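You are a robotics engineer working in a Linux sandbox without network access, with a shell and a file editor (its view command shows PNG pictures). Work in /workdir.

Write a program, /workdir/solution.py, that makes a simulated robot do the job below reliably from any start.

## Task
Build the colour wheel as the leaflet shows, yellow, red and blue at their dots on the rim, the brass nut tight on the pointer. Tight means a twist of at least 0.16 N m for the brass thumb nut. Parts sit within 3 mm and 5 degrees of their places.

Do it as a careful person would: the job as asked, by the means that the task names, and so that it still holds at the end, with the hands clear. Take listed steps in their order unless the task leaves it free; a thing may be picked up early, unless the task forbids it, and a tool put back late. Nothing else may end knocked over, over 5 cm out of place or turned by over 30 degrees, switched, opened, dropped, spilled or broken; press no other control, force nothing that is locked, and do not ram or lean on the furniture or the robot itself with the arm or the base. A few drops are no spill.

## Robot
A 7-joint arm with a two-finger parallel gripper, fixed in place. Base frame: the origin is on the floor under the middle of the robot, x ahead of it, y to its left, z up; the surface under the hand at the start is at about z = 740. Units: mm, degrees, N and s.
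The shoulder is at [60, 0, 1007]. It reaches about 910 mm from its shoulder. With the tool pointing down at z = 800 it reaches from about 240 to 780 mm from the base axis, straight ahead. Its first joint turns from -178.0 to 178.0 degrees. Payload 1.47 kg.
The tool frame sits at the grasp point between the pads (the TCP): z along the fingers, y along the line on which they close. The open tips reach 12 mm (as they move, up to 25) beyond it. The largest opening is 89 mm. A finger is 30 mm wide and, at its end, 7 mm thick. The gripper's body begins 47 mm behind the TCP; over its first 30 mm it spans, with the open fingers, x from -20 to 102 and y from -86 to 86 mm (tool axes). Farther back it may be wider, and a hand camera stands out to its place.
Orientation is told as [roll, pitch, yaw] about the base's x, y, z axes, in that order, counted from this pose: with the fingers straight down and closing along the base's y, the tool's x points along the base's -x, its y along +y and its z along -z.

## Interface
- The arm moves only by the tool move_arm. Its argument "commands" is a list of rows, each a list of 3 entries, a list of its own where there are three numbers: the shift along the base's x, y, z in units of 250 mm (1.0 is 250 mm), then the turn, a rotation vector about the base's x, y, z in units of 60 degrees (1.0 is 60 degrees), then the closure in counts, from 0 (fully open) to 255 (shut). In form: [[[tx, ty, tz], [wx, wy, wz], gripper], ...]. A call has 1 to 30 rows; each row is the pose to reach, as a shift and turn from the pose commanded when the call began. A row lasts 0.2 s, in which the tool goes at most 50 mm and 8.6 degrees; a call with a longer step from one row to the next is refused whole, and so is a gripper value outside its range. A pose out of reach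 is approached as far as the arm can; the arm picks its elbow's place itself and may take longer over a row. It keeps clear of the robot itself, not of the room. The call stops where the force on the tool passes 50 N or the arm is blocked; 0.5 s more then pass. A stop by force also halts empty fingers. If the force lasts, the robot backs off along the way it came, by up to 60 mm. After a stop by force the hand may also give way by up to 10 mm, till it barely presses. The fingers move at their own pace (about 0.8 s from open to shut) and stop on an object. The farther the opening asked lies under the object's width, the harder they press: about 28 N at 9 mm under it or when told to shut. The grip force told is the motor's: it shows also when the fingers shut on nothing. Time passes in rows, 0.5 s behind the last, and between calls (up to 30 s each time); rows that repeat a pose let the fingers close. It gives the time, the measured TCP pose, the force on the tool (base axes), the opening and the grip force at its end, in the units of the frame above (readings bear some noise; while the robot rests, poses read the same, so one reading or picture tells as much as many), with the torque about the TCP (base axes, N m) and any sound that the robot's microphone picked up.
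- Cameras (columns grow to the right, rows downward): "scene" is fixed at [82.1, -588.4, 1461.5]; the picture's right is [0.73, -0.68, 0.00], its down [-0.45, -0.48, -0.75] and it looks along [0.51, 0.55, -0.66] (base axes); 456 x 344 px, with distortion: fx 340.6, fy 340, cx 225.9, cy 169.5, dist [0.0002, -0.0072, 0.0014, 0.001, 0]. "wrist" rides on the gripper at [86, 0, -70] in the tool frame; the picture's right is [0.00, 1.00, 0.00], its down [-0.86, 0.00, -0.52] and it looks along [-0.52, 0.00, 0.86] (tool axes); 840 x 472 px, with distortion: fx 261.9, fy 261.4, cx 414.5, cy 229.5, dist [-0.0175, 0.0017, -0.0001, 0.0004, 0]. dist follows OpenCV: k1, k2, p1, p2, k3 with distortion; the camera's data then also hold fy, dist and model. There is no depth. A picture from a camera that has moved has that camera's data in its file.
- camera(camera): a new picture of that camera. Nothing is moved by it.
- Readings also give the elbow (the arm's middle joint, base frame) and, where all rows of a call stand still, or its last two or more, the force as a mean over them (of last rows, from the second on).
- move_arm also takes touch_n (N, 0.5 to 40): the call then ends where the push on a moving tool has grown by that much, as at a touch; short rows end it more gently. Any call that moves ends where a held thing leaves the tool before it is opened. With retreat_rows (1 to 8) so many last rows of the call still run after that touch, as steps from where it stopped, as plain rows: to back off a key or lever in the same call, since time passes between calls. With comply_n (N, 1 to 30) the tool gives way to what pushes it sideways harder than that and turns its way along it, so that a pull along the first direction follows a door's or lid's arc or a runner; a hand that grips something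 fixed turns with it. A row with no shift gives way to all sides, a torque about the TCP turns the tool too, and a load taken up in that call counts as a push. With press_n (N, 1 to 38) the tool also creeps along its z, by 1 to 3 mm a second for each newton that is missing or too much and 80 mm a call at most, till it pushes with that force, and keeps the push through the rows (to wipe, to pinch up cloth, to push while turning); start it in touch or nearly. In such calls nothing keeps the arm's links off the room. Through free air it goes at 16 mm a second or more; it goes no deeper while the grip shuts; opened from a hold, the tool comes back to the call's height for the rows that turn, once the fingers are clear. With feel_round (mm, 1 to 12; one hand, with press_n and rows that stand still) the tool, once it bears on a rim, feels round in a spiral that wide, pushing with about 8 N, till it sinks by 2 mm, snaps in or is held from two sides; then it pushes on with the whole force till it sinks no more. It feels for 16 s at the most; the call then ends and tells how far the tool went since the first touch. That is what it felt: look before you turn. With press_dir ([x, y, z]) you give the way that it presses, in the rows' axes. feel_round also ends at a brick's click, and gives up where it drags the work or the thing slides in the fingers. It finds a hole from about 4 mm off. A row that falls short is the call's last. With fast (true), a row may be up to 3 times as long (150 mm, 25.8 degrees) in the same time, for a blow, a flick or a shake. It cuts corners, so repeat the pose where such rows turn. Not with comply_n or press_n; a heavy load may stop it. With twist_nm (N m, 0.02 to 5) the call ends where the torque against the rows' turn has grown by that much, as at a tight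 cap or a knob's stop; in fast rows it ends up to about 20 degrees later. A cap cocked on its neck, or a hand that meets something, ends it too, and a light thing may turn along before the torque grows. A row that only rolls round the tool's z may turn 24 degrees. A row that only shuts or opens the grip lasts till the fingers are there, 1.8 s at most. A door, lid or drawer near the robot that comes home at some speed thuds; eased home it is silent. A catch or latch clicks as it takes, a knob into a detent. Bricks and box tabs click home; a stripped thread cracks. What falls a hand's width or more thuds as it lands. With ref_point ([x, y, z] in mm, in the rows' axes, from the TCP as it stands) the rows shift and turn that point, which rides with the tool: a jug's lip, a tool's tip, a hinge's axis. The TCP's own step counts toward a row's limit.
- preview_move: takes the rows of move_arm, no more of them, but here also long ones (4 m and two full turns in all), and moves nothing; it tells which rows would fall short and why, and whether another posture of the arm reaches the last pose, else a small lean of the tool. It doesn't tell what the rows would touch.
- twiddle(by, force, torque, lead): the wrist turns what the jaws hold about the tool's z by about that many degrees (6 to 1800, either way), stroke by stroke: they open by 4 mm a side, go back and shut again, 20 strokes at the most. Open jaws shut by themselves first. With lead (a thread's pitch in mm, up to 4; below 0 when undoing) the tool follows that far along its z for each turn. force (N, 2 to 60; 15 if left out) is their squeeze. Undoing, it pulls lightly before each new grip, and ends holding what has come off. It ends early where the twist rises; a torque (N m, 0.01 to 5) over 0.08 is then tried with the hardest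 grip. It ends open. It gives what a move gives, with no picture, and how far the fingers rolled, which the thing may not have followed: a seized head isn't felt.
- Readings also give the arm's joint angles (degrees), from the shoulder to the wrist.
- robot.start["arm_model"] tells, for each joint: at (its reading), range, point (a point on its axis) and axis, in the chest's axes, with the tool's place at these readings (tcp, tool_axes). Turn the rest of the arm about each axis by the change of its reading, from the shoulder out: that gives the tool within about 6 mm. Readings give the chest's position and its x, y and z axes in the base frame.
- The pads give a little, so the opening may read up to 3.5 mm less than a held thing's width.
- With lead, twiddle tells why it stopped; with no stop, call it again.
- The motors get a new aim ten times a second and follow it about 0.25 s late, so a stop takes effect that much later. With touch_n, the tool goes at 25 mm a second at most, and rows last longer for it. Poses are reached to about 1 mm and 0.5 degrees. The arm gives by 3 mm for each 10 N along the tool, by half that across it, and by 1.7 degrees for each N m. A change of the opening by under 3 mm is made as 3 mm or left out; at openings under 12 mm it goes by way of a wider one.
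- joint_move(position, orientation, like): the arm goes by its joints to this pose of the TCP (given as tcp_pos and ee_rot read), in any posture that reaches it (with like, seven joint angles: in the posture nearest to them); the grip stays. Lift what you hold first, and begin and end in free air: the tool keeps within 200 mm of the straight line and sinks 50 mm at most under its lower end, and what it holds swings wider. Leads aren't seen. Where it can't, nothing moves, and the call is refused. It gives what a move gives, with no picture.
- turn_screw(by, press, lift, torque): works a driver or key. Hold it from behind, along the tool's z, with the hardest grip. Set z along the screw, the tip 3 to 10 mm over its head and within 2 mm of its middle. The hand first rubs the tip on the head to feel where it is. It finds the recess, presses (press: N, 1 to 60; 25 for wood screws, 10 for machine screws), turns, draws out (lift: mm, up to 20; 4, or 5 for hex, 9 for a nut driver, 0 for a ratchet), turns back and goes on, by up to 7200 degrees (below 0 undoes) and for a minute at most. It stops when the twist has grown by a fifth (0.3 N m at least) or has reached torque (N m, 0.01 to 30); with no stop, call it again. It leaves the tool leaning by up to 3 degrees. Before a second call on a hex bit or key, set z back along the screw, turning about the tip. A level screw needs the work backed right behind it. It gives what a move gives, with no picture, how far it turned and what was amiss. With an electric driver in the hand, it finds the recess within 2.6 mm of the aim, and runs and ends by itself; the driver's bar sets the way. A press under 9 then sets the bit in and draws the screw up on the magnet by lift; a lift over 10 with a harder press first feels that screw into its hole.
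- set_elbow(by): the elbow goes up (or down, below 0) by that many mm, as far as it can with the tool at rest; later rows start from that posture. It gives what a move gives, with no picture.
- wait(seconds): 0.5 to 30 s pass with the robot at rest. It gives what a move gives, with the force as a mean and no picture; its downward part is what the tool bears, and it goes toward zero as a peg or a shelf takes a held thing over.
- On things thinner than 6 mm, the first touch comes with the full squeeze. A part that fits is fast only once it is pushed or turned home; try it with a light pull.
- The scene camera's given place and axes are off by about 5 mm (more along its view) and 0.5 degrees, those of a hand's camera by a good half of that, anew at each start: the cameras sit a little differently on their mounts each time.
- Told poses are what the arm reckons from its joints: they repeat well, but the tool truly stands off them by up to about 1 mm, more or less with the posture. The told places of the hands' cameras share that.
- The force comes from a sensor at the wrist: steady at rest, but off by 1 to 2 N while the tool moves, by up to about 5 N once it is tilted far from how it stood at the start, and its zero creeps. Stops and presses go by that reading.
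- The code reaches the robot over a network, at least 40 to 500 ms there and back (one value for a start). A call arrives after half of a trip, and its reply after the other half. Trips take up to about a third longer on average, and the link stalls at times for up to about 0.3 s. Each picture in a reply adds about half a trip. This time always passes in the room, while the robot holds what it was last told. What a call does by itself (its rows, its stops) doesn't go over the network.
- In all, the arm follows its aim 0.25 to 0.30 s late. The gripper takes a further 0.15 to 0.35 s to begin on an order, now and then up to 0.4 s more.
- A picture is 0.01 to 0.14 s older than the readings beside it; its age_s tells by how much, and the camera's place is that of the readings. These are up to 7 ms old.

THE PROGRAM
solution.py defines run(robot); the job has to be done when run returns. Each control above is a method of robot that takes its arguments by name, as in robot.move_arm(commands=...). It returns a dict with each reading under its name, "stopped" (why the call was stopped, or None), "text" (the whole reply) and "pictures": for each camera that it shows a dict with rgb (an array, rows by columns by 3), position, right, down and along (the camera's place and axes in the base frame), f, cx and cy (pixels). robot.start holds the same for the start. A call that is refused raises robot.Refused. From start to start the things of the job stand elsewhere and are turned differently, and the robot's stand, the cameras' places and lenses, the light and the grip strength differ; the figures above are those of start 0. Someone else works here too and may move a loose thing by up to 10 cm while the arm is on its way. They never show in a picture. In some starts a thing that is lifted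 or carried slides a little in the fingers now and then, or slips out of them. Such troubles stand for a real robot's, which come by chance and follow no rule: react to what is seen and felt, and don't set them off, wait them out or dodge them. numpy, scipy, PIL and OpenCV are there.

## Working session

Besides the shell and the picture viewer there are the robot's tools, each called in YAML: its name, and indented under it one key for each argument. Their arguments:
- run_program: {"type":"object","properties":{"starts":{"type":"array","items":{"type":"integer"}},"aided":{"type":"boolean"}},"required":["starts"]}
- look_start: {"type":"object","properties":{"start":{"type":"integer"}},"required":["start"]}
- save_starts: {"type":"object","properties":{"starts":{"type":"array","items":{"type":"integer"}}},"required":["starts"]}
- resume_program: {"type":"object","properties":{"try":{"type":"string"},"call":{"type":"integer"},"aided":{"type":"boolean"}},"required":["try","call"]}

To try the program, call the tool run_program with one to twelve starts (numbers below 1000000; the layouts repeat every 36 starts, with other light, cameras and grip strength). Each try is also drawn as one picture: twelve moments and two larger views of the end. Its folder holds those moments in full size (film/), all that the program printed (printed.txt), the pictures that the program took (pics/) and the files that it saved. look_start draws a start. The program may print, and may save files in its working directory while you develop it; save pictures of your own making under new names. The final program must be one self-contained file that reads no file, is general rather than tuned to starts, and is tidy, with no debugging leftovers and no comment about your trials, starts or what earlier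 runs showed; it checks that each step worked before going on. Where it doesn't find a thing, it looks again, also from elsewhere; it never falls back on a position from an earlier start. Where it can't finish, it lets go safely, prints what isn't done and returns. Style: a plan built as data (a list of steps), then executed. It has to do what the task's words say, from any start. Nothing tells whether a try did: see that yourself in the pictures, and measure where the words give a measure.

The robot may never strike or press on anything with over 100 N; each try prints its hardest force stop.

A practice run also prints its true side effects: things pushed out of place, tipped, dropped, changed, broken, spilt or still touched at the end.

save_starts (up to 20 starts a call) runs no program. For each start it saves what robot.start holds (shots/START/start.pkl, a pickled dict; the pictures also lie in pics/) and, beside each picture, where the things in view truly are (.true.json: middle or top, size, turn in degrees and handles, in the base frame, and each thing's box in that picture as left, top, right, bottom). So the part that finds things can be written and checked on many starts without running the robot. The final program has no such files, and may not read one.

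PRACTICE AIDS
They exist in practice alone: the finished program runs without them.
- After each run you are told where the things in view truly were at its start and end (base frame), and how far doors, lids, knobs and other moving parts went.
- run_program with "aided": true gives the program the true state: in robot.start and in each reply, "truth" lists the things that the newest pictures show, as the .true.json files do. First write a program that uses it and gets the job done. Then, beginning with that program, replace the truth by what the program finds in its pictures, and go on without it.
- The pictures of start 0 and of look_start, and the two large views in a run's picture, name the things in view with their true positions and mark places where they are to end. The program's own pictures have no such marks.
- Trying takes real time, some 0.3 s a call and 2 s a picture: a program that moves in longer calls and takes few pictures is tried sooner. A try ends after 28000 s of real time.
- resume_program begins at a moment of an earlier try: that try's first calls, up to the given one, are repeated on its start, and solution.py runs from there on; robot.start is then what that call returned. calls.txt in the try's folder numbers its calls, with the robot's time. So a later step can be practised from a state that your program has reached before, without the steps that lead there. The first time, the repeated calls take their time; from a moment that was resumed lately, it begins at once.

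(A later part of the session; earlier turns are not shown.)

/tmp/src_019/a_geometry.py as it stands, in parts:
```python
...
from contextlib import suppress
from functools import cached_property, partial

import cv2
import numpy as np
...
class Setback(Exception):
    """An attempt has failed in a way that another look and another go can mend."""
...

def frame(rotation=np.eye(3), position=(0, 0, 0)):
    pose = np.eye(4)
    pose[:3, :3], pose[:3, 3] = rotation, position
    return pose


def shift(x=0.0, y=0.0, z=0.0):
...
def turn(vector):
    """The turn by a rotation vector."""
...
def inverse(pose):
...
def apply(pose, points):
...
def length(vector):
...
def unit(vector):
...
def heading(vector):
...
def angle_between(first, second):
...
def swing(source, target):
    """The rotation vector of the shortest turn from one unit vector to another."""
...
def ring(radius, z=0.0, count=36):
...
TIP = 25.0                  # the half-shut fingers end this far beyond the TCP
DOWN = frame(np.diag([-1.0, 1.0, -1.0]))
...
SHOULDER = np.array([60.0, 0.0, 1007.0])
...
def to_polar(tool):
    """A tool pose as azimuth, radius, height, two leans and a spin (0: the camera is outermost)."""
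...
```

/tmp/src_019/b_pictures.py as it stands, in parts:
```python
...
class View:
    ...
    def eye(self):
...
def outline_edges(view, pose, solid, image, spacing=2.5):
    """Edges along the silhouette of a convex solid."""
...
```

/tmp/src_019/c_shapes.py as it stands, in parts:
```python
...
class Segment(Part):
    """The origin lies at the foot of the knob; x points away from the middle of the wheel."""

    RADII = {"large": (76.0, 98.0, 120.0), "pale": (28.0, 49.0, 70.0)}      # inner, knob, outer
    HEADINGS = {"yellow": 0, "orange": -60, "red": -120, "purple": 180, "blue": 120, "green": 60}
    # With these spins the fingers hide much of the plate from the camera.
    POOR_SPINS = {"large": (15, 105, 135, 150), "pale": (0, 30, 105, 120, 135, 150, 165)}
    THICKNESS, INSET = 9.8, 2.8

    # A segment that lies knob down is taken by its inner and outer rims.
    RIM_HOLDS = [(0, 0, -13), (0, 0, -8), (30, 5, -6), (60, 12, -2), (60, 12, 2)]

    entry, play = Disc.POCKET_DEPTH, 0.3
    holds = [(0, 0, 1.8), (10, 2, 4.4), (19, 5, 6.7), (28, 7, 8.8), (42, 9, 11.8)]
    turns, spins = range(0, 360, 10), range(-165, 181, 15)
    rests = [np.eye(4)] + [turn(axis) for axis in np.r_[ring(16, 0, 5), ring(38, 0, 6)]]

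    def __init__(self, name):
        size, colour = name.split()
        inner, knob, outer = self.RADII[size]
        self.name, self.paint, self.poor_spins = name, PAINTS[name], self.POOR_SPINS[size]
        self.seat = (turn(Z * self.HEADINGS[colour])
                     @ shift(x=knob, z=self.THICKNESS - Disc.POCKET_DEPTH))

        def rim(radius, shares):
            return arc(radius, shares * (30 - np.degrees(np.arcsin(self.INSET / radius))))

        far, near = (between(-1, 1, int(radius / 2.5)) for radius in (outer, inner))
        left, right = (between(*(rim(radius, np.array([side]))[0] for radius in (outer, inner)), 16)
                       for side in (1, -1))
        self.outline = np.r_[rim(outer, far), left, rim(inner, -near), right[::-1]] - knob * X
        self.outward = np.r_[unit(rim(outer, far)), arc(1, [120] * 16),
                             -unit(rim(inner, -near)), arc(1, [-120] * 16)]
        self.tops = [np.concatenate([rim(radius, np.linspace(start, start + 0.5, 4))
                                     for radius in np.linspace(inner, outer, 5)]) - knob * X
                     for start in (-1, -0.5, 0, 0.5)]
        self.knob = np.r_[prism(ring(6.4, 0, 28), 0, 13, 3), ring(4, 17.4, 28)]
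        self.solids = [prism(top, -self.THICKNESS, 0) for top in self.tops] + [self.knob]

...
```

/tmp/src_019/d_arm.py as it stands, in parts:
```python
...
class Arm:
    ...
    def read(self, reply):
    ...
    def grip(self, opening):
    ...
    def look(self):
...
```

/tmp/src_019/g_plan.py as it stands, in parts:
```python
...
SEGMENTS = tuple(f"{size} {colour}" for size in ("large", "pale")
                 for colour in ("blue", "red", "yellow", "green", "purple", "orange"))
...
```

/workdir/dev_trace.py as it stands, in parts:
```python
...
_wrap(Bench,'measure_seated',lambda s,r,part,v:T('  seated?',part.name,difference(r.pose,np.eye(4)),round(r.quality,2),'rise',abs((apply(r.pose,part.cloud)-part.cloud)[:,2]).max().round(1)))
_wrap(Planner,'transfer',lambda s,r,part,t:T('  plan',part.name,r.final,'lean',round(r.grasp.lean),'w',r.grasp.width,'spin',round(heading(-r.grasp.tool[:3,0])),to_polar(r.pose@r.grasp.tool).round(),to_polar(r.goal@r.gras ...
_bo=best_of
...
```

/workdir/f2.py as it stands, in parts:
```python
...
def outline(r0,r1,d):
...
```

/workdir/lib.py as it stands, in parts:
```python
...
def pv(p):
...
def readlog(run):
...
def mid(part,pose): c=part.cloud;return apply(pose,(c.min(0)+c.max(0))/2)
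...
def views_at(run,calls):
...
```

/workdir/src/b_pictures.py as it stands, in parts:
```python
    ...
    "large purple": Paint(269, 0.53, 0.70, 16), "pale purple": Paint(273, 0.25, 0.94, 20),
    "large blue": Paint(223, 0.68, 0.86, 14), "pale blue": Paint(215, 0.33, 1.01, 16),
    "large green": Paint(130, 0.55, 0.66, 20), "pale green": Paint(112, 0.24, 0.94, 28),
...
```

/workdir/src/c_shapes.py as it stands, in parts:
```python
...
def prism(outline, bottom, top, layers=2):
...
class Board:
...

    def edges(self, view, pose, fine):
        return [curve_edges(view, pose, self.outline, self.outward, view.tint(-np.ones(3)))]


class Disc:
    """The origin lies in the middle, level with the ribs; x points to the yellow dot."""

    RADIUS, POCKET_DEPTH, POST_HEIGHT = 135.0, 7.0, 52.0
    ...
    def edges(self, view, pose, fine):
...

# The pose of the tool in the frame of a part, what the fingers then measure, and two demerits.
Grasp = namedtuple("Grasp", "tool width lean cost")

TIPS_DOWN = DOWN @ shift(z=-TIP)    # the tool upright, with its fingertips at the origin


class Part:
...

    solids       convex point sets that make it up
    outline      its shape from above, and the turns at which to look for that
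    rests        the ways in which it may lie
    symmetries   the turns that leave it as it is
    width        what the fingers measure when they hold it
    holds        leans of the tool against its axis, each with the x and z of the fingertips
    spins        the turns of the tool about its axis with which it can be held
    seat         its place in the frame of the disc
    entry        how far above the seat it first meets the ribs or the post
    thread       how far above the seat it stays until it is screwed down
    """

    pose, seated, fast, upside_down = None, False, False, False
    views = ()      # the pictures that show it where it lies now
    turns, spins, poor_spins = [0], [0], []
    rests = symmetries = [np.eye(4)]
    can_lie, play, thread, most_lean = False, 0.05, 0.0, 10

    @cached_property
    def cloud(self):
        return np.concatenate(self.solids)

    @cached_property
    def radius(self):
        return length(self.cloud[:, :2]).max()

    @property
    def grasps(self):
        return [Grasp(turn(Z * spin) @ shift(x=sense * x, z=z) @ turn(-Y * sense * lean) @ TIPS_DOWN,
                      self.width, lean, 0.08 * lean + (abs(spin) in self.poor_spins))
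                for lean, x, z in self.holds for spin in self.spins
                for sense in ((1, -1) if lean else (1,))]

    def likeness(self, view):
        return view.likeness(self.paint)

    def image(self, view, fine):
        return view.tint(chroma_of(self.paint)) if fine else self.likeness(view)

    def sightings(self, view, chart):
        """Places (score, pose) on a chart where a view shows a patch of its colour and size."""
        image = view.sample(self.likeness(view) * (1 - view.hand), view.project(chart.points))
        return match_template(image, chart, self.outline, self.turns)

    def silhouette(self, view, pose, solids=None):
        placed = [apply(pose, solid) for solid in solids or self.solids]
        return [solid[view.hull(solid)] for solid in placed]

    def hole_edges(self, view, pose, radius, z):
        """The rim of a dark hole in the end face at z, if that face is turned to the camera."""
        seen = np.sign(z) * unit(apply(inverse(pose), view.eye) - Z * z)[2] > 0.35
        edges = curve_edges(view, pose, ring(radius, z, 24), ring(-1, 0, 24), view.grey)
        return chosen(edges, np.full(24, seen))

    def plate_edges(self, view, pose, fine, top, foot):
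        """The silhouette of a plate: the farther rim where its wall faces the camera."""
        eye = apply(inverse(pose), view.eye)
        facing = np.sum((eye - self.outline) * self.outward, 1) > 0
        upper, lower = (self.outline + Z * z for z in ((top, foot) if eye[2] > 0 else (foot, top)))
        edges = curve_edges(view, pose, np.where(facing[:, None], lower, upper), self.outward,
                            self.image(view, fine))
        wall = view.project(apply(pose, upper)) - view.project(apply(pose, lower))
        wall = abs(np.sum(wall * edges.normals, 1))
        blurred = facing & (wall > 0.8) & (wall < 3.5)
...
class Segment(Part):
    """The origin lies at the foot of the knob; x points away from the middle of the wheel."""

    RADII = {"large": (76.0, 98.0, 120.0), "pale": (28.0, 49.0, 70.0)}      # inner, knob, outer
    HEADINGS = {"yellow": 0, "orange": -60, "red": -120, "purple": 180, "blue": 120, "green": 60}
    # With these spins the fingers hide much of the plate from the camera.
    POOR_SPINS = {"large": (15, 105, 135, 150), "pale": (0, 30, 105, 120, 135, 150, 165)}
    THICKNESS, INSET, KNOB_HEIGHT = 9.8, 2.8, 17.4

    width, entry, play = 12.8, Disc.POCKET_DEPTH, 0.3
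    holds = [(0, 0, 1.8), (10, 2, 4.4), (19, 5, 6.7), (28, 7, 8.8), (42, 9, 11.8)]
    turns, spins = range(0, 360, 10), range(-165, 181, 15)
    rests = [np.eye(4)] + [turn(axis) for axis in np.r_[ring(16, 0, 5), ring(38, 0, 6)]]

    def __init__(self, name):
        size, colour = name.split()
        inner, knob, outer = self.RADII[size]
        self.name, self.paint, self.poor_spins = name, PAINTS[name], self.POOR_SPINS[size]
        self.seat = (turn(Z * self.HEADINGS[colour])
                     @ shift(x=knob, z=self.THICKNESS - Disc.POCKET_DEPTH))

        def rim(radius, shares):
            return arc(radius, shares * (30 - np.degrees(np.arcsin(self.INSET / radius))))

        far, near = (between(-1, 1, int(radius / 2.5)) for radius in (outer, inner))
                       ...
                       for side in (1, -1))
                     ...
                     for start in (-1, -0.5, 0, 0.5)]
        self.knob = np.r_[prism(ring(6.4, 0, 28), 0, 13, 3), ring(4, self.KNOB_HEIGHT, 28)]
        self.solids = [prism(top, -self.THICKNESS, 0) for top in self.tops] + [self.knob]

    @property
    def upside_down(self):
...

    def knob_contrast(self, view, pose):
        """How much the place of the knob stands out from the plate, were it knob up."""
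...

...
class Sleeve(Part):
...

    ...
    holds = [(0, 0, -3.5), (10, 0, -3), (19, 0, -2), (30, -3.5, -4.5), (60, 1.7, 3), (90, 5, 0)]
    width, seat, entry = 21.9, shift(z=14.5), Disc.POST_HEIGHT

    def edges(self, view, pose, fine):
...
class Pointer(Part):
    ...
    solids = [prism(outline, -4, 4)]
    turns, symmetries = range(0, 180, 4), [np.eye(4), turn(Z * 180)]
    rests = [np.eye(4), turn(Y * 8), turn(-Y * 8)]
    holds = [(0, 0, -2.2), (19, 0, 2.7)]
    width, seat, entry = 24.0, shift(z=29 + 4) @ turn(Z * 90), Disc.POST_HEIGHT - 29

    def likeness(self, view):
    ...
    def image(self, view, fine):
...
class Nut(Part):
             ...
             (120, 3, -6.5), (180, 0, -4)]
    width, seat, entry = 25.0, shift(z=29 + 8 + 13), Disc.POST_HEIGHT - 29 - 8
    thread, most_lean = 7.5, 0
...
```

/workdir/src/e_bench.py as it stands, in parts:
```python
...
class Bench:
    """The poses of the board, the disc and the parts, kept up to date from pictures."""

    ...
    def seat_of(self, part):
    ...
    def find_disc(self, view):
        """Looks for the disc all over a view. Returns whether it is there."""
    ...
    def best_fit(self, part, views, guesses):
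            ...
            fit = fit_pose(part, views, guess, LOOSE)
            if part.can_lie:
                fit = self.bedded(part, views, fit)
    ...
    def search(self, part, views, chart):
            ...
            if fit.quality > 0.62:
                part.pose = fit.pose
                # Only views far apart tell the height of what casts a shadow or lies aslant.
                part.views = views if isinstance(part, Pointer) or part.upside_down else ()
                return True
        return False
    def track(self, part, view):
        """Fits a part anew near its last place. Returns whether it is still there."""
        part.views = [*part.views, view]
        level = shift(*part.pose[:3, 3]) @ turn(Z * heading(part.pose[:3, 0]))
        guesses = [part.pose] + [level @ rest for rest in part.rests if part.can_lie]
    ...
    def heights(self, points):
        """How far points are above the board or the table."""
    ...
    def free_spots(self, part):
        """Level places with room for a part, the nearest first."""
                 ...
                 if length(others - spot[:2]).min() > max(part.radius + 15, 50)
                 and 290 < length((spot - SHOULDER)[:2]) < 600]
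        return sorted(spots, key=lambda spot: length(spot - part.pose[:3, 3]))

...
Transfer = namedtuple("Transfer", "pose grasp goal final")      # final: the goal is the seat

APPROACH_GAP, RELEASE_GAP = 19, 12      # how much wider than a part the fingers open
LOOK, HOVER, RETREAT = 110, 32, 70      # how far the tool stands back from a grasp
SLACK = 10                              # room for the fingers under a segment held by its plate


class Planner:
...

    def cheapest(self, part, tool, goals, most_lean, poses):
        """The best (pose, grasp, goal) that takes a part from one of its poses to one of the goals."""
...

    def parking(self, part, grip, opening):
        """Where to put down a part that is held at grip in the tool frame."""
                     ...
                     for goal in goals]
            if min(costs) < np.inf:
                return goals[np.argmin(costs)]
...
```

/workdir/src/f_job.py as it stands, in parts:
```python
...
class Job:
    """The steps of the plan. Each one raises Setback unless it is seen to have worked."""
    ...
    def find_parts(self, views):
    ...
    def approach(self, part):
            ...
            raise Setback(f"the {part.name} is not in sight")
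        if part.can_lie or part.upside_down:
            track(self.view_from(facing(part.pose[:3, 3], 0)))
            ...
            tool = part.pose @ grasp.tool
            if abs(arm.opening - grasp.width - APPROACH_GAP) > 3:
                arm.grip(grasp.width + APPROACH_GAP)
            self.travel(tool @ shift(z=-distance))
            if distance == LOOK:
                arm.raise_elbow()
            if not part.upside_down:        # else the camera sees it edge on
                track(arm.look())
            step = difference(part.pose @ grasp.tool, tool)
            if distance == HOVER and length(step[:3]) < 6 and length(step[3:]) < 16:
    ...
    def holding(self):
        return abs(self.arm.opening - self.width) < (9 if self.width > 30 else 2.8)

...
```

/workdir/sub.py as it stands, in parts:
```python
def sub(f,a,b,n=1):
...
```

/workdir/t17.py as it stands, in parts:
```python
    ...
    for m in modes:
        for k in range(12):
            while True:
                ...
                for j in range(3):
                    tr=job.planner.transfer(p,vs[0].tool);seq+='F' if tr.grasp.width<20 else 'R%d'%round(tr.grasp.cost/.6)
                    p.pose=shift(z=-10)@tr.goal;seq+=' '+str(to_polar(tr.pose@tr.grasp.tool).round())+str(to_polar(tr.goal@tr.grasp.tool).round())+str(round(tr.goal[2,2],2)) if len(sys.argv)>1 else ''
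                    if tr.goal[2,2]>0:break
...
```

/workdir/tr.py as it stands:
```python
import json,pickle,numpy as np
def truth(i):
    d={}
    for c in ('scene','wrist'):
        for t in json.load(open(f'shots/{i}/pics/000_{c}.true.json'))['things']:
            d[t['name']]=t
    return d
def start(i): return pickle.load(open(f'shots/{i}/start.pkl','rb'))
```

View /workdir/v/a.png

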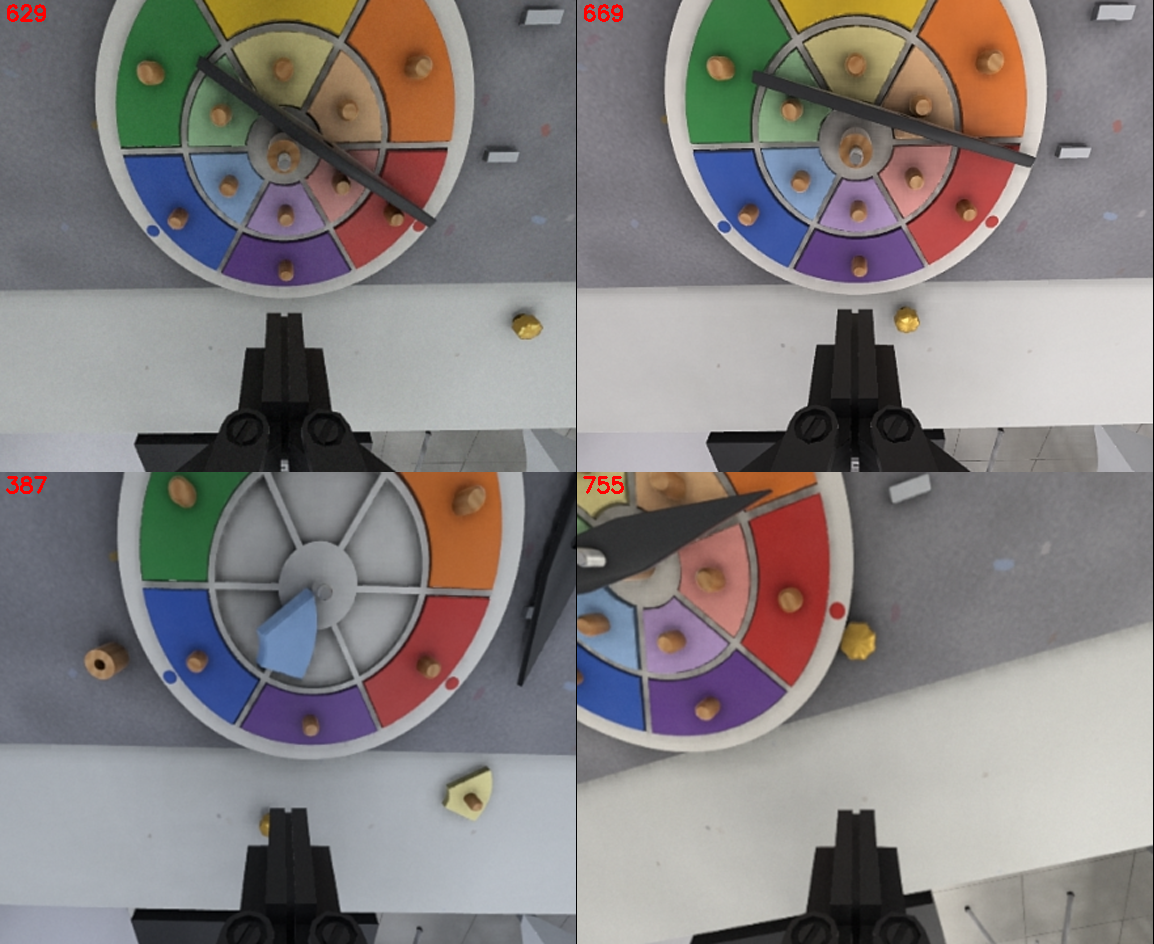

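```bash
cd /workdir && cp -r src /tmp/src_021 && python - <<'E'
from sub import sub
import re
C='c_shapes.py'
sub('a_geometry.py',"from functools import cached_property, partial\n","from functools import cached_property\nfrom itertools import product\n")
sub(C,'''# The pose of the tool in the frame of a part, what the fingers then measure, and two demerits.
Grasp = namedtuple("Grasp", "tool width lean cost")

TIPS_DOWN = DOWN @ shift(z=-TIP)    # the tool upright, with its fingertips at the origin
''','''# tool: its pose in the frame of a part; width and opening: between the fingers, shut and on their
# way; exact: whether the part can be set in from this grasp.
Grasp = namedtuple("Grasp", "tool width opening exact cost")
''')
sub(C,'''    seat         its place''','''    pinches      other places to take it: points of its surface, and the line to close along
    seat         its place''')
sub(C,"    pose, seated, fast, upside_down = None, False, False, False\n","    pose, seated, fast = None, False, False\n")
s=open('src/'+C).read()
a=s.index('''    @property
    def grasps(self):
        return [Grasp(''');b=s.index("    def likeness(self, view):\n        return view.likeness(self.paint)")
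s=s[:a]+'''    @cached_property
    def grasps(self):
        return [Grasp(turn(Z * spin) @ shift(x=sense * x, z=z) @ turn(-Y * sense * lean) @ DOWN
                      @ shift(z=-TIP), self.width, self.width + 19, lean <= self.most_lean,
                      0.08 * lean + (abs(spin) in self.poor_spins))
                for lean, x, z in self.holds for spin in self.spins
                for sense in ((1, -1) if lean else (1,))]

    def makeshifts(self):
        """Grasps that serve to get it out of a bad spot or pose."""
        grasps = []
        for (points, closing), angle in product(self.pinches, range(0, 360, 15)):
            axes = turn(swing(Y, closing)) @ turn(Y * angle)
            if (self.pose @ axes)[2, 2] > -0.4:
                continue
            cloud, points = apply(axes.T, self.cloud), apply(axes.T, points)
            one, other = points[points[:, 1].argmax()], points[points[:, 1].argmin()]
            width, (x, y, _) = (one - other)[1], (one + other) / 2
            skew = angle_between(unit(one - other), Y)
            for offset, depth in product((0, -10, 10), (8, 4)):
                tip = np.array([x + offset, y, max(one[2], other[2]) + depth])
                local = cloud - tip
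                covered = local[(abs(local[:, 0]) < 16) & (local[:, 2] < 1)]
                if np.all(abs(covered[:, 1]) < width / 2 + 2) and np.all(covered[:, 2] > -50):
                    cost = 0.08 * skew + 0.1 * abs(offset) + 0.4 * (8 - depth)
                    grasps += [Grasp(axes @ shift(*tip - TIP * Z) @ turn(Z * spin),
                                     width, width + 11, False, cost) for spin in (0, 180)]
        return grasps

    def restings(self):
        """Ways to put it down, the most useful first. A flat part let go aslant falls flat."""
        aslant = turn(-Y * 45) @ turn(-Z * heading(self.pose[2]))
        return [np.eye(4), turn(Y * 90) if self.can_lie else aslant, frame(self.pose[:3, :3])]

    def is_edge_on(self, view, pose):
        return not self.can_lie and abs(unit(apply(inverse(pose), view.eye))[2]) < 0.3

'''+s[b:]
a=s.index('''    @property
    def upside_down(self):''');b=s.index("    def knob_contrast(self")
s=s[:a]+'''        faces = [point - 6 * normal for point, normal in zip(self.outline[::5], self.outward[::5])]
        self.pinches = [(prism(point[None], -self.THICKNESS, 0), Z) for point in faces]
        for angle, roll in product((0, -12, 12), (10, -10, 25, -25, 40, -40)):
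            rims = np.r_[arc(inner, [angle]), arc(outer, [angle])] - knob * X
            self.pinches.append((prism(rims, -self.THICKNESS, 0),
                                 apply(turn(Z * angle) @ turn(Y * roll), X)))

    def restings(self):
        """If it can't be turned knob up, it is easiest to take again with its outer rim raised."""
        *knob_up, as_it_is = super().restings()
        return [*knob_up, turn(-Y * 35) @ turn(X * 180), as_it_is]

'''+s[b:]
s=s.replace("+ [self.knob]\n\n        faces","+ [self.knob]\n        faces")
open('src/'+C,'w').write(s)
sub(C,"    THICKNESS, INSET, KNOB_HEIGHT = 9.8, 2.8, 17.4\n","    THICKNESS, INSET = 9.8, 2.8\n")
sub(C,"ring(4, self.KNOB_HEIGHT, 28)]","ring(4, 17.4, 28)]")
sub(C,'''    width, seat, entry = 21.9, shift(z=14.5), Disc.POST_HEIGHT
''','''    pinches = [(np.outer((-14.5, 14.5), Z), Z)] + [
        (np.outer((-11, 11), closing) + Z * z, closing)
        for closing in arc(1, range(0, 180, 15)) for z in (-7, 7)]
    width, seat, entry = 21.9, shift(z=14.5), Disc.POST_HEIGHT
''')
sub(C,'''    turns, symmetries = range(0, 180, 4), [np.eye(4), turn(Z * 180)]
    rests = [np.eye(4), turn(Y * 8), turn(-Y * 8)]
    holds = [(0, 0, -2.2), (19, 0, 2.7)]
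''','''    turns, symmetries = range(0, 180, 4), [turn(axis * 180) for axis in (0 * X, X, Y, Z)]
    rests = [np.eye(4), turn(Y * 8), turn(-Y * 8)] + [
        shift(x=x) @ turn(X * roll) for x in (0, -20, 20) for roll in (90, 45, -45)]
    holds = [(0, 0, -2.2), (19, 0, 2.7)]
    pinches = ([(prism(np.array([(x, y, 0)]), -4, 4), Z) for x in range(-60, 61, 15) for y in (-4, 4)]
               + [(np.outer((-half, half), Y) + X * x, Y)
                  for x, half in ((0, 12), (-50, 9.5), (50, 9.5))])
''')
sub(C,'''    def edges(self, view, pose, fine):
        sets = [self.plate_edges(view, pose, fine, 3.5, -3.6)]
        if fine and not self.seated:
            sets.append(self.hole_edges(view, pose, 4.2, 4))
''','''    def edges(self, view, pose, fine):
        if self.is_edge_on(view, pose):
            return [outline_edges(view, pose, self.cloud, self.image(view, fine))]
        sets = [self.plate_edges(view, pose, fine, 3.5, -3.6)]
        if fine and not self.seated:
            sets += [self.hole_edges(view, pose, 4.2, z) for z in (-4, 4)]
''')
sub(C,'''    width, seat, entry = 25.0,''','''    pinches = [(np.outer((-13, 7.9), Z), Z)] + [
        (np.outer((-12.3, 12.3), closing), closing) for closing in arc(1, range(0, 180, 15))]
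    width, seat, entry = 25.0,''')

E='e_bench.py'
sub(E,'''                part.pose = fit.pose
                # Only views far apart tell the height of what casts a shadow or lies aslant.
                part.views = views if isinstance(part, Pointer) or part.upside_down else ()
''','''                part.pose, part.views = fit.pose, views
''')
sub(E,'''        part.views = [*part.views, view]
        level =''','''        if part.is_edge_on(view, part.pose):
            return True
        part.views = [*part.views, view]
        level =''')
sub(E,'''                 and 290 < length((spot - SHOULDER)[:2]) < 600]''','''                 and 290 < length((spot - SHOULDER)[:2]) < 600
                 and length(spot - part.pose[:3, 3]) > 40]''')
sub(E,'''APPROACH_GAP, RELEASE_GAP = 19, 12      # how much wider than a part the fingers open
''','''RELEASE_GAP = 12                        # how much wider than a part the fingers open to let go
''')
sub(E,'''SLACK = 10                              # room for the fingers under a segment held by its plate
''','')
s=open('src/'+E).read()
a=s.index("    def cheapest(self");b=s.index("    def parking(self")
s=s[:a]+'''    def picks(self, part, tool, poses, grasps):
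        """The feasible (cost, pose, grasp) of a part, the cheapest first."""
        obstacles, spin_now = self.bench.obstacles(part), to_polar(tool)[5]
        picks = []
        for pose, grasp in product(poses, grasps):
            strain = self.strain(pose @ grasp.tool, grasp.opening, obstacles, LOOK)
            if strain < np.inf:
                detour = abs(to_polar(pose @ grasp.tool)[5] - spin_now)
                picks.append((grasp.cost + strain + 0.004 * detour, pose, grasp))
        return sorted(picks, key=lambda pick: pick[0])

    def cheapest(self, part, picks, goals):
        """The best (pose, grasp, goal) that takes a part to one of the goals, or None."""
        obstacles, best, least = self.bench.obstacles(part), None, np.inf
        for (cost, pose, grasp), goal in product(picks, goals):
            if cost >= least:
                break
            end = goal @ grasp.tool
            cost += self.strain(end, grasp.width + RELEASE_GAP, obstacles, RETREAT)
            if cost < least:
                cost += 0.003 * abs(to_polar(pose @ grasp.tool)[5] - to_polar(end)[5])
            if cost < least:
                best, least = (pose, grasp, goal), cost
        return best

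    def resting_places(self, part):
        """Batches of poses in which a part can be put down, the most useful first."""
        spots = self.bench.free_spots(part)[:18:3]
        for rest, spot, slack in product(part.restings(), spots, (0, 10)):
            place = shift(*spot) @ shift(z=slack - apply(rest, part.cloud)[:, 2].min())
            goals = [place @ turn(Z * angle) @ rest for angle in range(0, 360, 30)]
            # A plate that stays face down is to lie with its raised edge towards the robot.
            homeward = unit((SHOULDER - spot) * (1, 1, 0))
            yield [goal for goal in goals
                   if part.can_lie or goal[2, 2] > -0.3 or goal[:3, 2] @ homeward > 0.3]

    def transfer(self, part, tool):
        """How to take a part to its seat, or else to a place from which that is easier."""
        poses = [part.pose @ symmetry for symmetry in part.symmetries]
        seats = [self.bench.seat_of(part) @ symmetry for symmetry in part.symmetries]
        picks = self.picks(part, tool, poses, part.grasps)
        if choice := self.cheapest(part, [pick for pick in picks if pick[2].exact], seats):
            return Transfer(*choice, True)
        picks = picks or self.picks(part, tool, [part.pose], part.makeshifts())[:150]
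        for goals in self.resting_places(part):
            if choice := self.cheapest(part, picks, goals):
                return Transfer(*choice, False)
        raise Setback(f"there is no room to take hold of the {part.name}")

'''+s[b:]
open('src/'+E,'w').write(s)
sub(E,"            if min(costs) < np.inf:","            if min(costs, default=np.inf) < np.inf:")
F='f_job.py'
sub(F,"        if part.can_lie or part.upside_down:","        if part.can_lie:")
sub(F,'''            if abs(arm.opening - grasp.width - APPROACH_GAP) > 3:
                arm.grip(grasp.width + APPROACH_GAP)
''','''            if abs(arm.opening - grasp.opening) > 3:
                arm.grip(grasp.opening)
''')
sub(F,'''            if not part.upside_down:        # else the camera sees it edge on
                track(arm.look())
''','''            track(arm.look())
''')
sub(F,"(9 if self.width > 30 else 2.8)","(9 if self.width > 35 else 2.8)")
E
sed -i "s/'lean',round(r.grasp.lean),'w',r.grasp.width/'exact',r.grasp.exact,'cost',round(r.grasp.cost,1),'w',round(r.grasp.width,1)/" dev_trace.py
cat > t18.py <<'E'
# offline: survey + plan on the end state of a run
from lib import *
from tr import start
def load(run,calls,name):
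    b,vs0,vs=views_at(run,calls)
    job=Job(type('R',(),{'start':start(0)}));job.bench=job.planner.bench=b
    order=list(SEGMENTS)+['sleeve','pointer','nut']
    for n in order[:order.index(name)]: b.parts[n].seated=True;b.parts[n].pose=b.seat_of(b.parts[n])
    for k in (1,0,2):
        if b.find_disc(vs[k]): break
    t=time.time();job.find_parts(vs[:3]);p=b.parts[name]
    print(run,name,'find',round(time.time()-t,1),None if p.pose is None else (pv(p.pose),mid(p,p.pose),angle_between(p.pose[:3,2],Z).round()),len(p.views))
    return job,b,vs,p
def plan(job,p,tool):
    for j in range(4):
        t=time.time()
        try: tr=job.planner.transfer(p,tool)
        except Setback as e: print('  ',e,round(time.time()-t,1));return
        print('  ',round(time.time()-t,1),tr.final,'w',round(tr.grasp.width,1),'c',round(tr.grasp.cost,1),to_polar(tr.pose@tr.grasp.tool).round(),to_polar(tr.goal@tr.grasp.tool).round(),tr.goal[:3,3].round(),angle_between(tr.goal[:3,2],Z).round())
        if tr.final: return
        g=tr.goal
        if 0.5<g[2,2]<0.9: g=shift(*g[:3,3])@turn(Z*heading(g[:3,0]))
        p.pose=shift(z=-job.bench.heights(apply(g,p.cloud)).min())@g
def surveys(run):
    "call numbers of the survey triples"
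    log=readlog(run);c=[k for k,(n,kw,r) in enumerate(log) if n=='camera' and r['pictures']['wrist']['position'][2]>1100]
    return [tuple(c[i:i+3]) for i in range(3,len(c)-2,3)]
if __name__=='__main__':
    for run,name in(('021_start11','pointer'),('021_start14','pointer'),('021_start12','pale blue'),('021_start13','nut')):
        ss=surveys(run)
        for calls in ss[-3:]:
            job,b,vs,p=load(run,calls,name)
        if p.pose is not None: plan(job,p,vs[-1].tool)
E
python t18.py
```

```text
021_start11 pointer find 3.0 (array([576.59, -38.96, 786.63,  56.72,  56.8 , -32.61]), array([576.59, -38.96, 786.63]), np.float64(84.0)) 3
021_start11 pointer find 1.8 (array([576.75, -38.55, 786.52,  56.71,  56.75, -32.56]), array([576.75, -38.55, 786.52]), np.float64(84.0)) 3
021_start11 pointer find 2.5 (array([577.51, -37.14, 785.74,  56.72,  56.66, -32.37]), array([577.51, -37.14, 785.74]), np.float64(83.0)) 3
   6.7 False w 8.0 c 1.0 [ -10.  491.  814.   21.  -16. -111.] [-34. 609. 782.  46. -19. -46.] [ 587. -280.  761.] 45.0
   0.0 True w 24.0 c 0.0 [-28. 597. 776.   0.  -0. -66.] [ -1. 515. 828.  -0.  -0. -89.] [575. -10. 805.] 0.0
021_start14 pointer find 1.5 (array([591.04, -42.94, 785.35,  73.27,  73.27, -16.73]), array([591.04, -42.94, 785.35]), np.float64(90.0)) 3
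021_start14 pointer find 1.6 (array([591.66, -41.63, 785.27,  73.26,  73.25, -16.75]), array([591.66, -41.63, 785.27]), np.float64(90.0)) 3
021_start14 pointer find 0.7 (array([592.21, -38.07, 786.05,  73.42,  73.39, -16.58]), array([592.21, -38.07, 786.05]), np.float64(89.0)) 3
   9.6 False w 8.0 c 0.0 [ -9. 525. 807.   0.  -1. -98.] [-32. 607. 785.  24. -38. -58.] [ 587. -279.  771.] 45.0
   0.0 True w 24.0 c 0.0 [-28. 597. 776.   0.  -0. -62.] [ -1. 516. 828.   0.  -0. -89.] [575. -10. 805.] 0.0
021_start12 pale blue find 3.0 (array([543.73,  10.64, 781.44, -82.52,  17.2 ,  28.96]), array([544.71,  13.56, 778.9 ]), np.float64(145.0)) 3
021_start12 pale blue find 5.6 (array([543.98,  10.55, 781.42, -83.12,  17.45,  29.13]), array([544.99,  13.48, 778.9 ]), np.float64(145.0)) 3
021_start12 pale blue find 3.2 (array([543.87,  10.61, 781.3 , -82.95,  16.86,  29.22]), array([544.84,  13.55, 778.77]), np.float64(145.0)) 3
   1.9 False w 9.8 c 2.6 [  4. 502. 809. -55.  14. -26.] [ 21. 501. 803.  34. -34. -28.] [528. 214. 776.] 45.0
   0.6 True w 12.8 c 0.0 [ 25. 514. 786.   0.  -0.  23.] [  4. 492. 802.  -0.  -0. 116.] [552.  31. 775.] 0.0
021_start13 nut find 2.2 (array([ 487.84, -126.47,  762.54,   29.76,    0.  ,   -0.  ]), array([ 487.84, -126.47,  759.99]), np.float64(0.0)) 3
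021_start13 nut find 6.3 (array([ 490.8 , -122.1 ,  754.34,  134.82,   60.93,   29.07]), array([ 488.57, -123.34,  754.35]), np.float64(90.0)) 1
021_start13 nut find 0.7 (array([ 487.73, -126.8 ,  762.54,  -11.3 ,   -0.  ,   -0.  ]), array([ 487.73, -126.8 ,  759.99]), np.float64(0.0)) 3
   3.6 False w 24.6 c 1.0 [-18. 442. 780.   0.  -0.  66.] [-23. 498. 780.   0.  -0.  53.] [ 527. -189.  763.] 0.0
   0.2 True w 25.0 c 0.0 [-22. 504. 784.   0.  -0.  -8.] [ -1. 515. 844.  -0.  -0.   1.] [575.  -9. 823.] 0.0
```

```bash
cd /workdir && python - <<'E'
s=open('t17.py').read()
s=s.replace("seq+='F' if tr.grasp.width<20 else 'R%d'%round(tr.grasp.cost/.6)","seq+='F' if tr.grasp.width<20 else 'R'").replace("p.pose=shift(z=-10)@tr.goal;","p.pose=shift(z=-b.heights(apply(tr.goal,p.cloud)).min())@tr.goal;").replace("range(12)","range(8)")
open('t17.py','w').write(s)
E
python t17.py v | cut -c1-250
```

```text
large blue A 650 -276 F [-28. 636. 787.  59. -15.   4.][-24. 577. 795. -52.  -3. -23.]0.71 1.8
large blue A 411 304 F [ 47. 469. 776. -44. -37.  50.][ 45. 479. 783.  38.  27.  21.]0.71 2.3
large blue A 379 283 F [ 37. 457. 775.  51. -22. -24.][ 44. 510. 783. -44.  11. -14.]0.71 2.9
large blue A 676 -220 F [-22. 618. 785.  57.  -3.   7.][-28. 535. 792. -31. -35.  34.]0.71 2.1
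large blue A 355 305 F [ 41. 418. 778.  42.  37.  42.][ 42. 428. 786. -30. -33.  48.]0.71 3.5
large blue A 676 -272 F [-26. 658. 787.  59. -16.   4.][-24. 577. 795. -52.  -3. -23.]0.71 1.8
large blue A 565 -280 F [-32. 556. 786.  57.   3.  13.][-14. 273. 786. -39. -27.  20.]0.71 2.2
large blue A 373 289 R [ 40. 414. 772.  -6.  -6.  62.][ 45. 455. 772.  -3.   9. -56.]-0.82F [ 38. 485. 776.  43. -34. -38.][ 45. 477. 783. -32.  32. -45.]0.71 5.4
large blue B 647 -198 R [-19. 605. 789. -17.  10.  31.][-30. 577. 781.   9.   7.  70.]-0.82F [-30. 548. 784. -42. -38.  52.][-25. 302. 782.  12.  45.  61.]0.71 3.7
large blue B 668 -270 R [-24. 680. 789.  11. -16.   6.][-28. 604. 781.  -6.   9. -21.]-0.82F [-31. 599. 787.  48. -27. -29.][-14. 346. 785. -43.  12. -16.]0.71 3.9
large blue B 680 -211 R [-19. 670. 789.  14. -14.  16.][-28. 604. 781.  -6.   9. -21.]-0.82F [-31. 599. 787.  48. -27. -29.][-14. 346. 785. -43.  12. -16.]0.71 4.1
large blue B 414 316 R [ 40. 478. 780. -11. -16. -62.][ 44. 508. 772.   2.  11. -64.]-0.82F [ 44. 479. 779.  47. -38. -58.][ 54. 479. 786. -44.  29.  -7.]0.71 3.5
large blue B 687 -249 R [-23. 666. 789. -19.  -2.  68.][-30. 577. 781.   9.   7.  70.]-0.82F [-30. 548. 784. -42. -38.  52.][-25. 302. 782.  12.  45.  61.]0.71 3.7
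large blue B 604 -239 R [-24. 580. 789. -17.  10.  32.][-30. 577. 781.   9.   7.  70.]-0.82F [-30. 548. 784. -42. -38.  52.][-25. 302. 782.  12.  45.  61.]0.71 3.5
large blue B 670 -211 R [-21. 637. 783.  14.  -3.  68.][-26. 574. 787. -17.  17. -47.]-0.82F [-31. 599. 787.  48. -27. -29.][-14. 346. 785. -43.  12. -16.]0.71 4.0
large blue B 375 308 R [ 43. 429. 780. -19.   4.  51.][ 36. 428. 772.  10.   6.  65.]-0.82F [ 41. 422. 780. -48. -29.  41.][ 40. 480. 788.  36.  31.  26.]0.71 4.1
pale red A 528 253 R [ 28. 528. 779.  10.  -2. -85.][ 38. 438. 771. -11.   2.  51.]-0.82F [ 43. 439. 776. -49. -27.  39.][ 41. 435. 779.  36.  30.  26.]0.71 3.6
pale red A 696 -172 R [-15. 655. 780.  -5.  -3. -88.][-24. 564. 780.   1.  -7.  54.]-0.82R [-22. 581. 782.   9.   4.  41.][-26. 599. 782.   8.   5.  45.]-0.82F [-28. 552. 787. -43. -36.  50.][-26. 539. 790.  45.  13.   2.]0.71 5.1
pale red A 373 284 F [ 45. 440. 780. -47.  15.  -4.][ 39. 478. 781.  46.   9.  -3.]0.71 2.7
pale red A 429 -46 F [ -1. 375. 776. -37. -32.  55.][ -8. 366. 777. -23.  41. 104.]0.71 2.2
pale red A 539 -221 F [-25. 505. 792. -39. -37.  68.][-25. 541. 793.  52.   4. -22.]0.71 1.6
pale red A 648 -203 F [-21. 599. 786.  47.   3.   4.][-21. 543. 788. -44.   7.  -9.]0.71 1.8
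pale red A 637 387 F [ 32. 677. 789.  46. -16.  -5.][ 53. 522. 781. -47.   2. -17.]0.71 1.5
pale red A 555 -214 R [-23. 536. 780.  -5.  -3. -91.][-28. 584. 780.   2.  -7.  58.]-0.82F [-28. 552. 787. -43. -36.  50.][-26. 539. 790.  45.  13.   2.]0.71 3.4
pale red B 536 269 R [ 30. 533. 784.  -1.  -2.   8.][ 39. 441. 780.  15.  33. -42.]-0.82F [ 35. 431. 778.  54. -16. -27.][ 45. 418. 782. -38.  28. -22.]0.71 3.8
pale red B 545 -291 F [-33. 576. 792.  47.  -1.  13.][-25. 587. 792. -45. -13.   1.]0.71 2.0
pale red B 564 -248 F [-23. 549. 800. -42. -17.  22.][-20. 363. 791.  42.  16.  20.]0.71 2.5
pale red B 594 -204 F [-19. 551. 800. -34. -30.  41.][-31. 581. 800.  45.   1.   1.]0.71 2.1
pale red B 691 -225 F [-21. 644. 798.  36. -39. -73.][-20. 546. 798. -51. -10.  37.]0.71 2.0
pale red B 604 -242 F [-22. 586. 789. -37. -29.  53.][-30. 581. 789.  46.  -7. -23.]0.71 2.0
pale red B 681 -186 R [-17. 627. 778.   6.  -3.  -7.][-22. 566. 789.  31.  15. -81.]-0.82F [-27. 556. 787.  40. -40. -55.][-24. 599. 790. -47.  -3.  18.]0.71 2.8
pale red B 413 224 F [ 30. 432. 776. -34.  40. -76.][ 37. 457. 776.  50. -14.  11.]0.71 2.5
pale red C 421 357 R [ 43. 502. 770.  10.  -5. -90.][ 44. 475. 770.  -6.   9.  60.]-0.7F [ 46. 456. 783. -41. -21.  42.][ 44. 451. 783.  37.  28.  23.]0.71 3.1
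pale red C 352 -74 F [-15. 323. 783.  -9.  43. -79.][-19. 339. 783.  34. -29. -41.]0.71 3.1
pale red C 443 281 F [ 39. 484. 780. -46.  24. -54.][ 34. 429. 780.  51. -12.  13.]0.71 1.6
pale red C 555 371 F [ 35. 610. 791.  30. -32. -47.][ 49. 513. 782. -43.  15. -19.]0.71 1.6
pale red C 622 -181 F [-20. 584. 791.  33. -30. -42.][-21. 576. 791. -44.   7.  -9.]0.71 1.5
pale red C 616 -223 F [-24. 601. 791.  41. -16. -21.][-21. 576. 791. -44.   7.  -9.]0.71 1.5
pale red C 430 187 F [ 24. 407. 782.  32. -30. -43.][ 40. 460. 782. -34.  29. -40.]0.71 2.0
pale red C 418 380 F [ 44. 510. 780.  43. -28. -60.][ 54. 481. 780. -44.  29.  -7.]0.71 1.3
Counter({('large blue', 'A', 'F [-28. 636. 787.  59. -15.   4.][-24. 577. 795. -52.  -3. -23.]0.71'): 1, ('large blue', 'A', 'F [ 47. 469. 776. -44. -37.  50.][ 45. 479. 783.  38.  27.  21.]0.71'): 1, ('large blue', 'A', 'F [ 37. 457. 775.  51. -22. 
```

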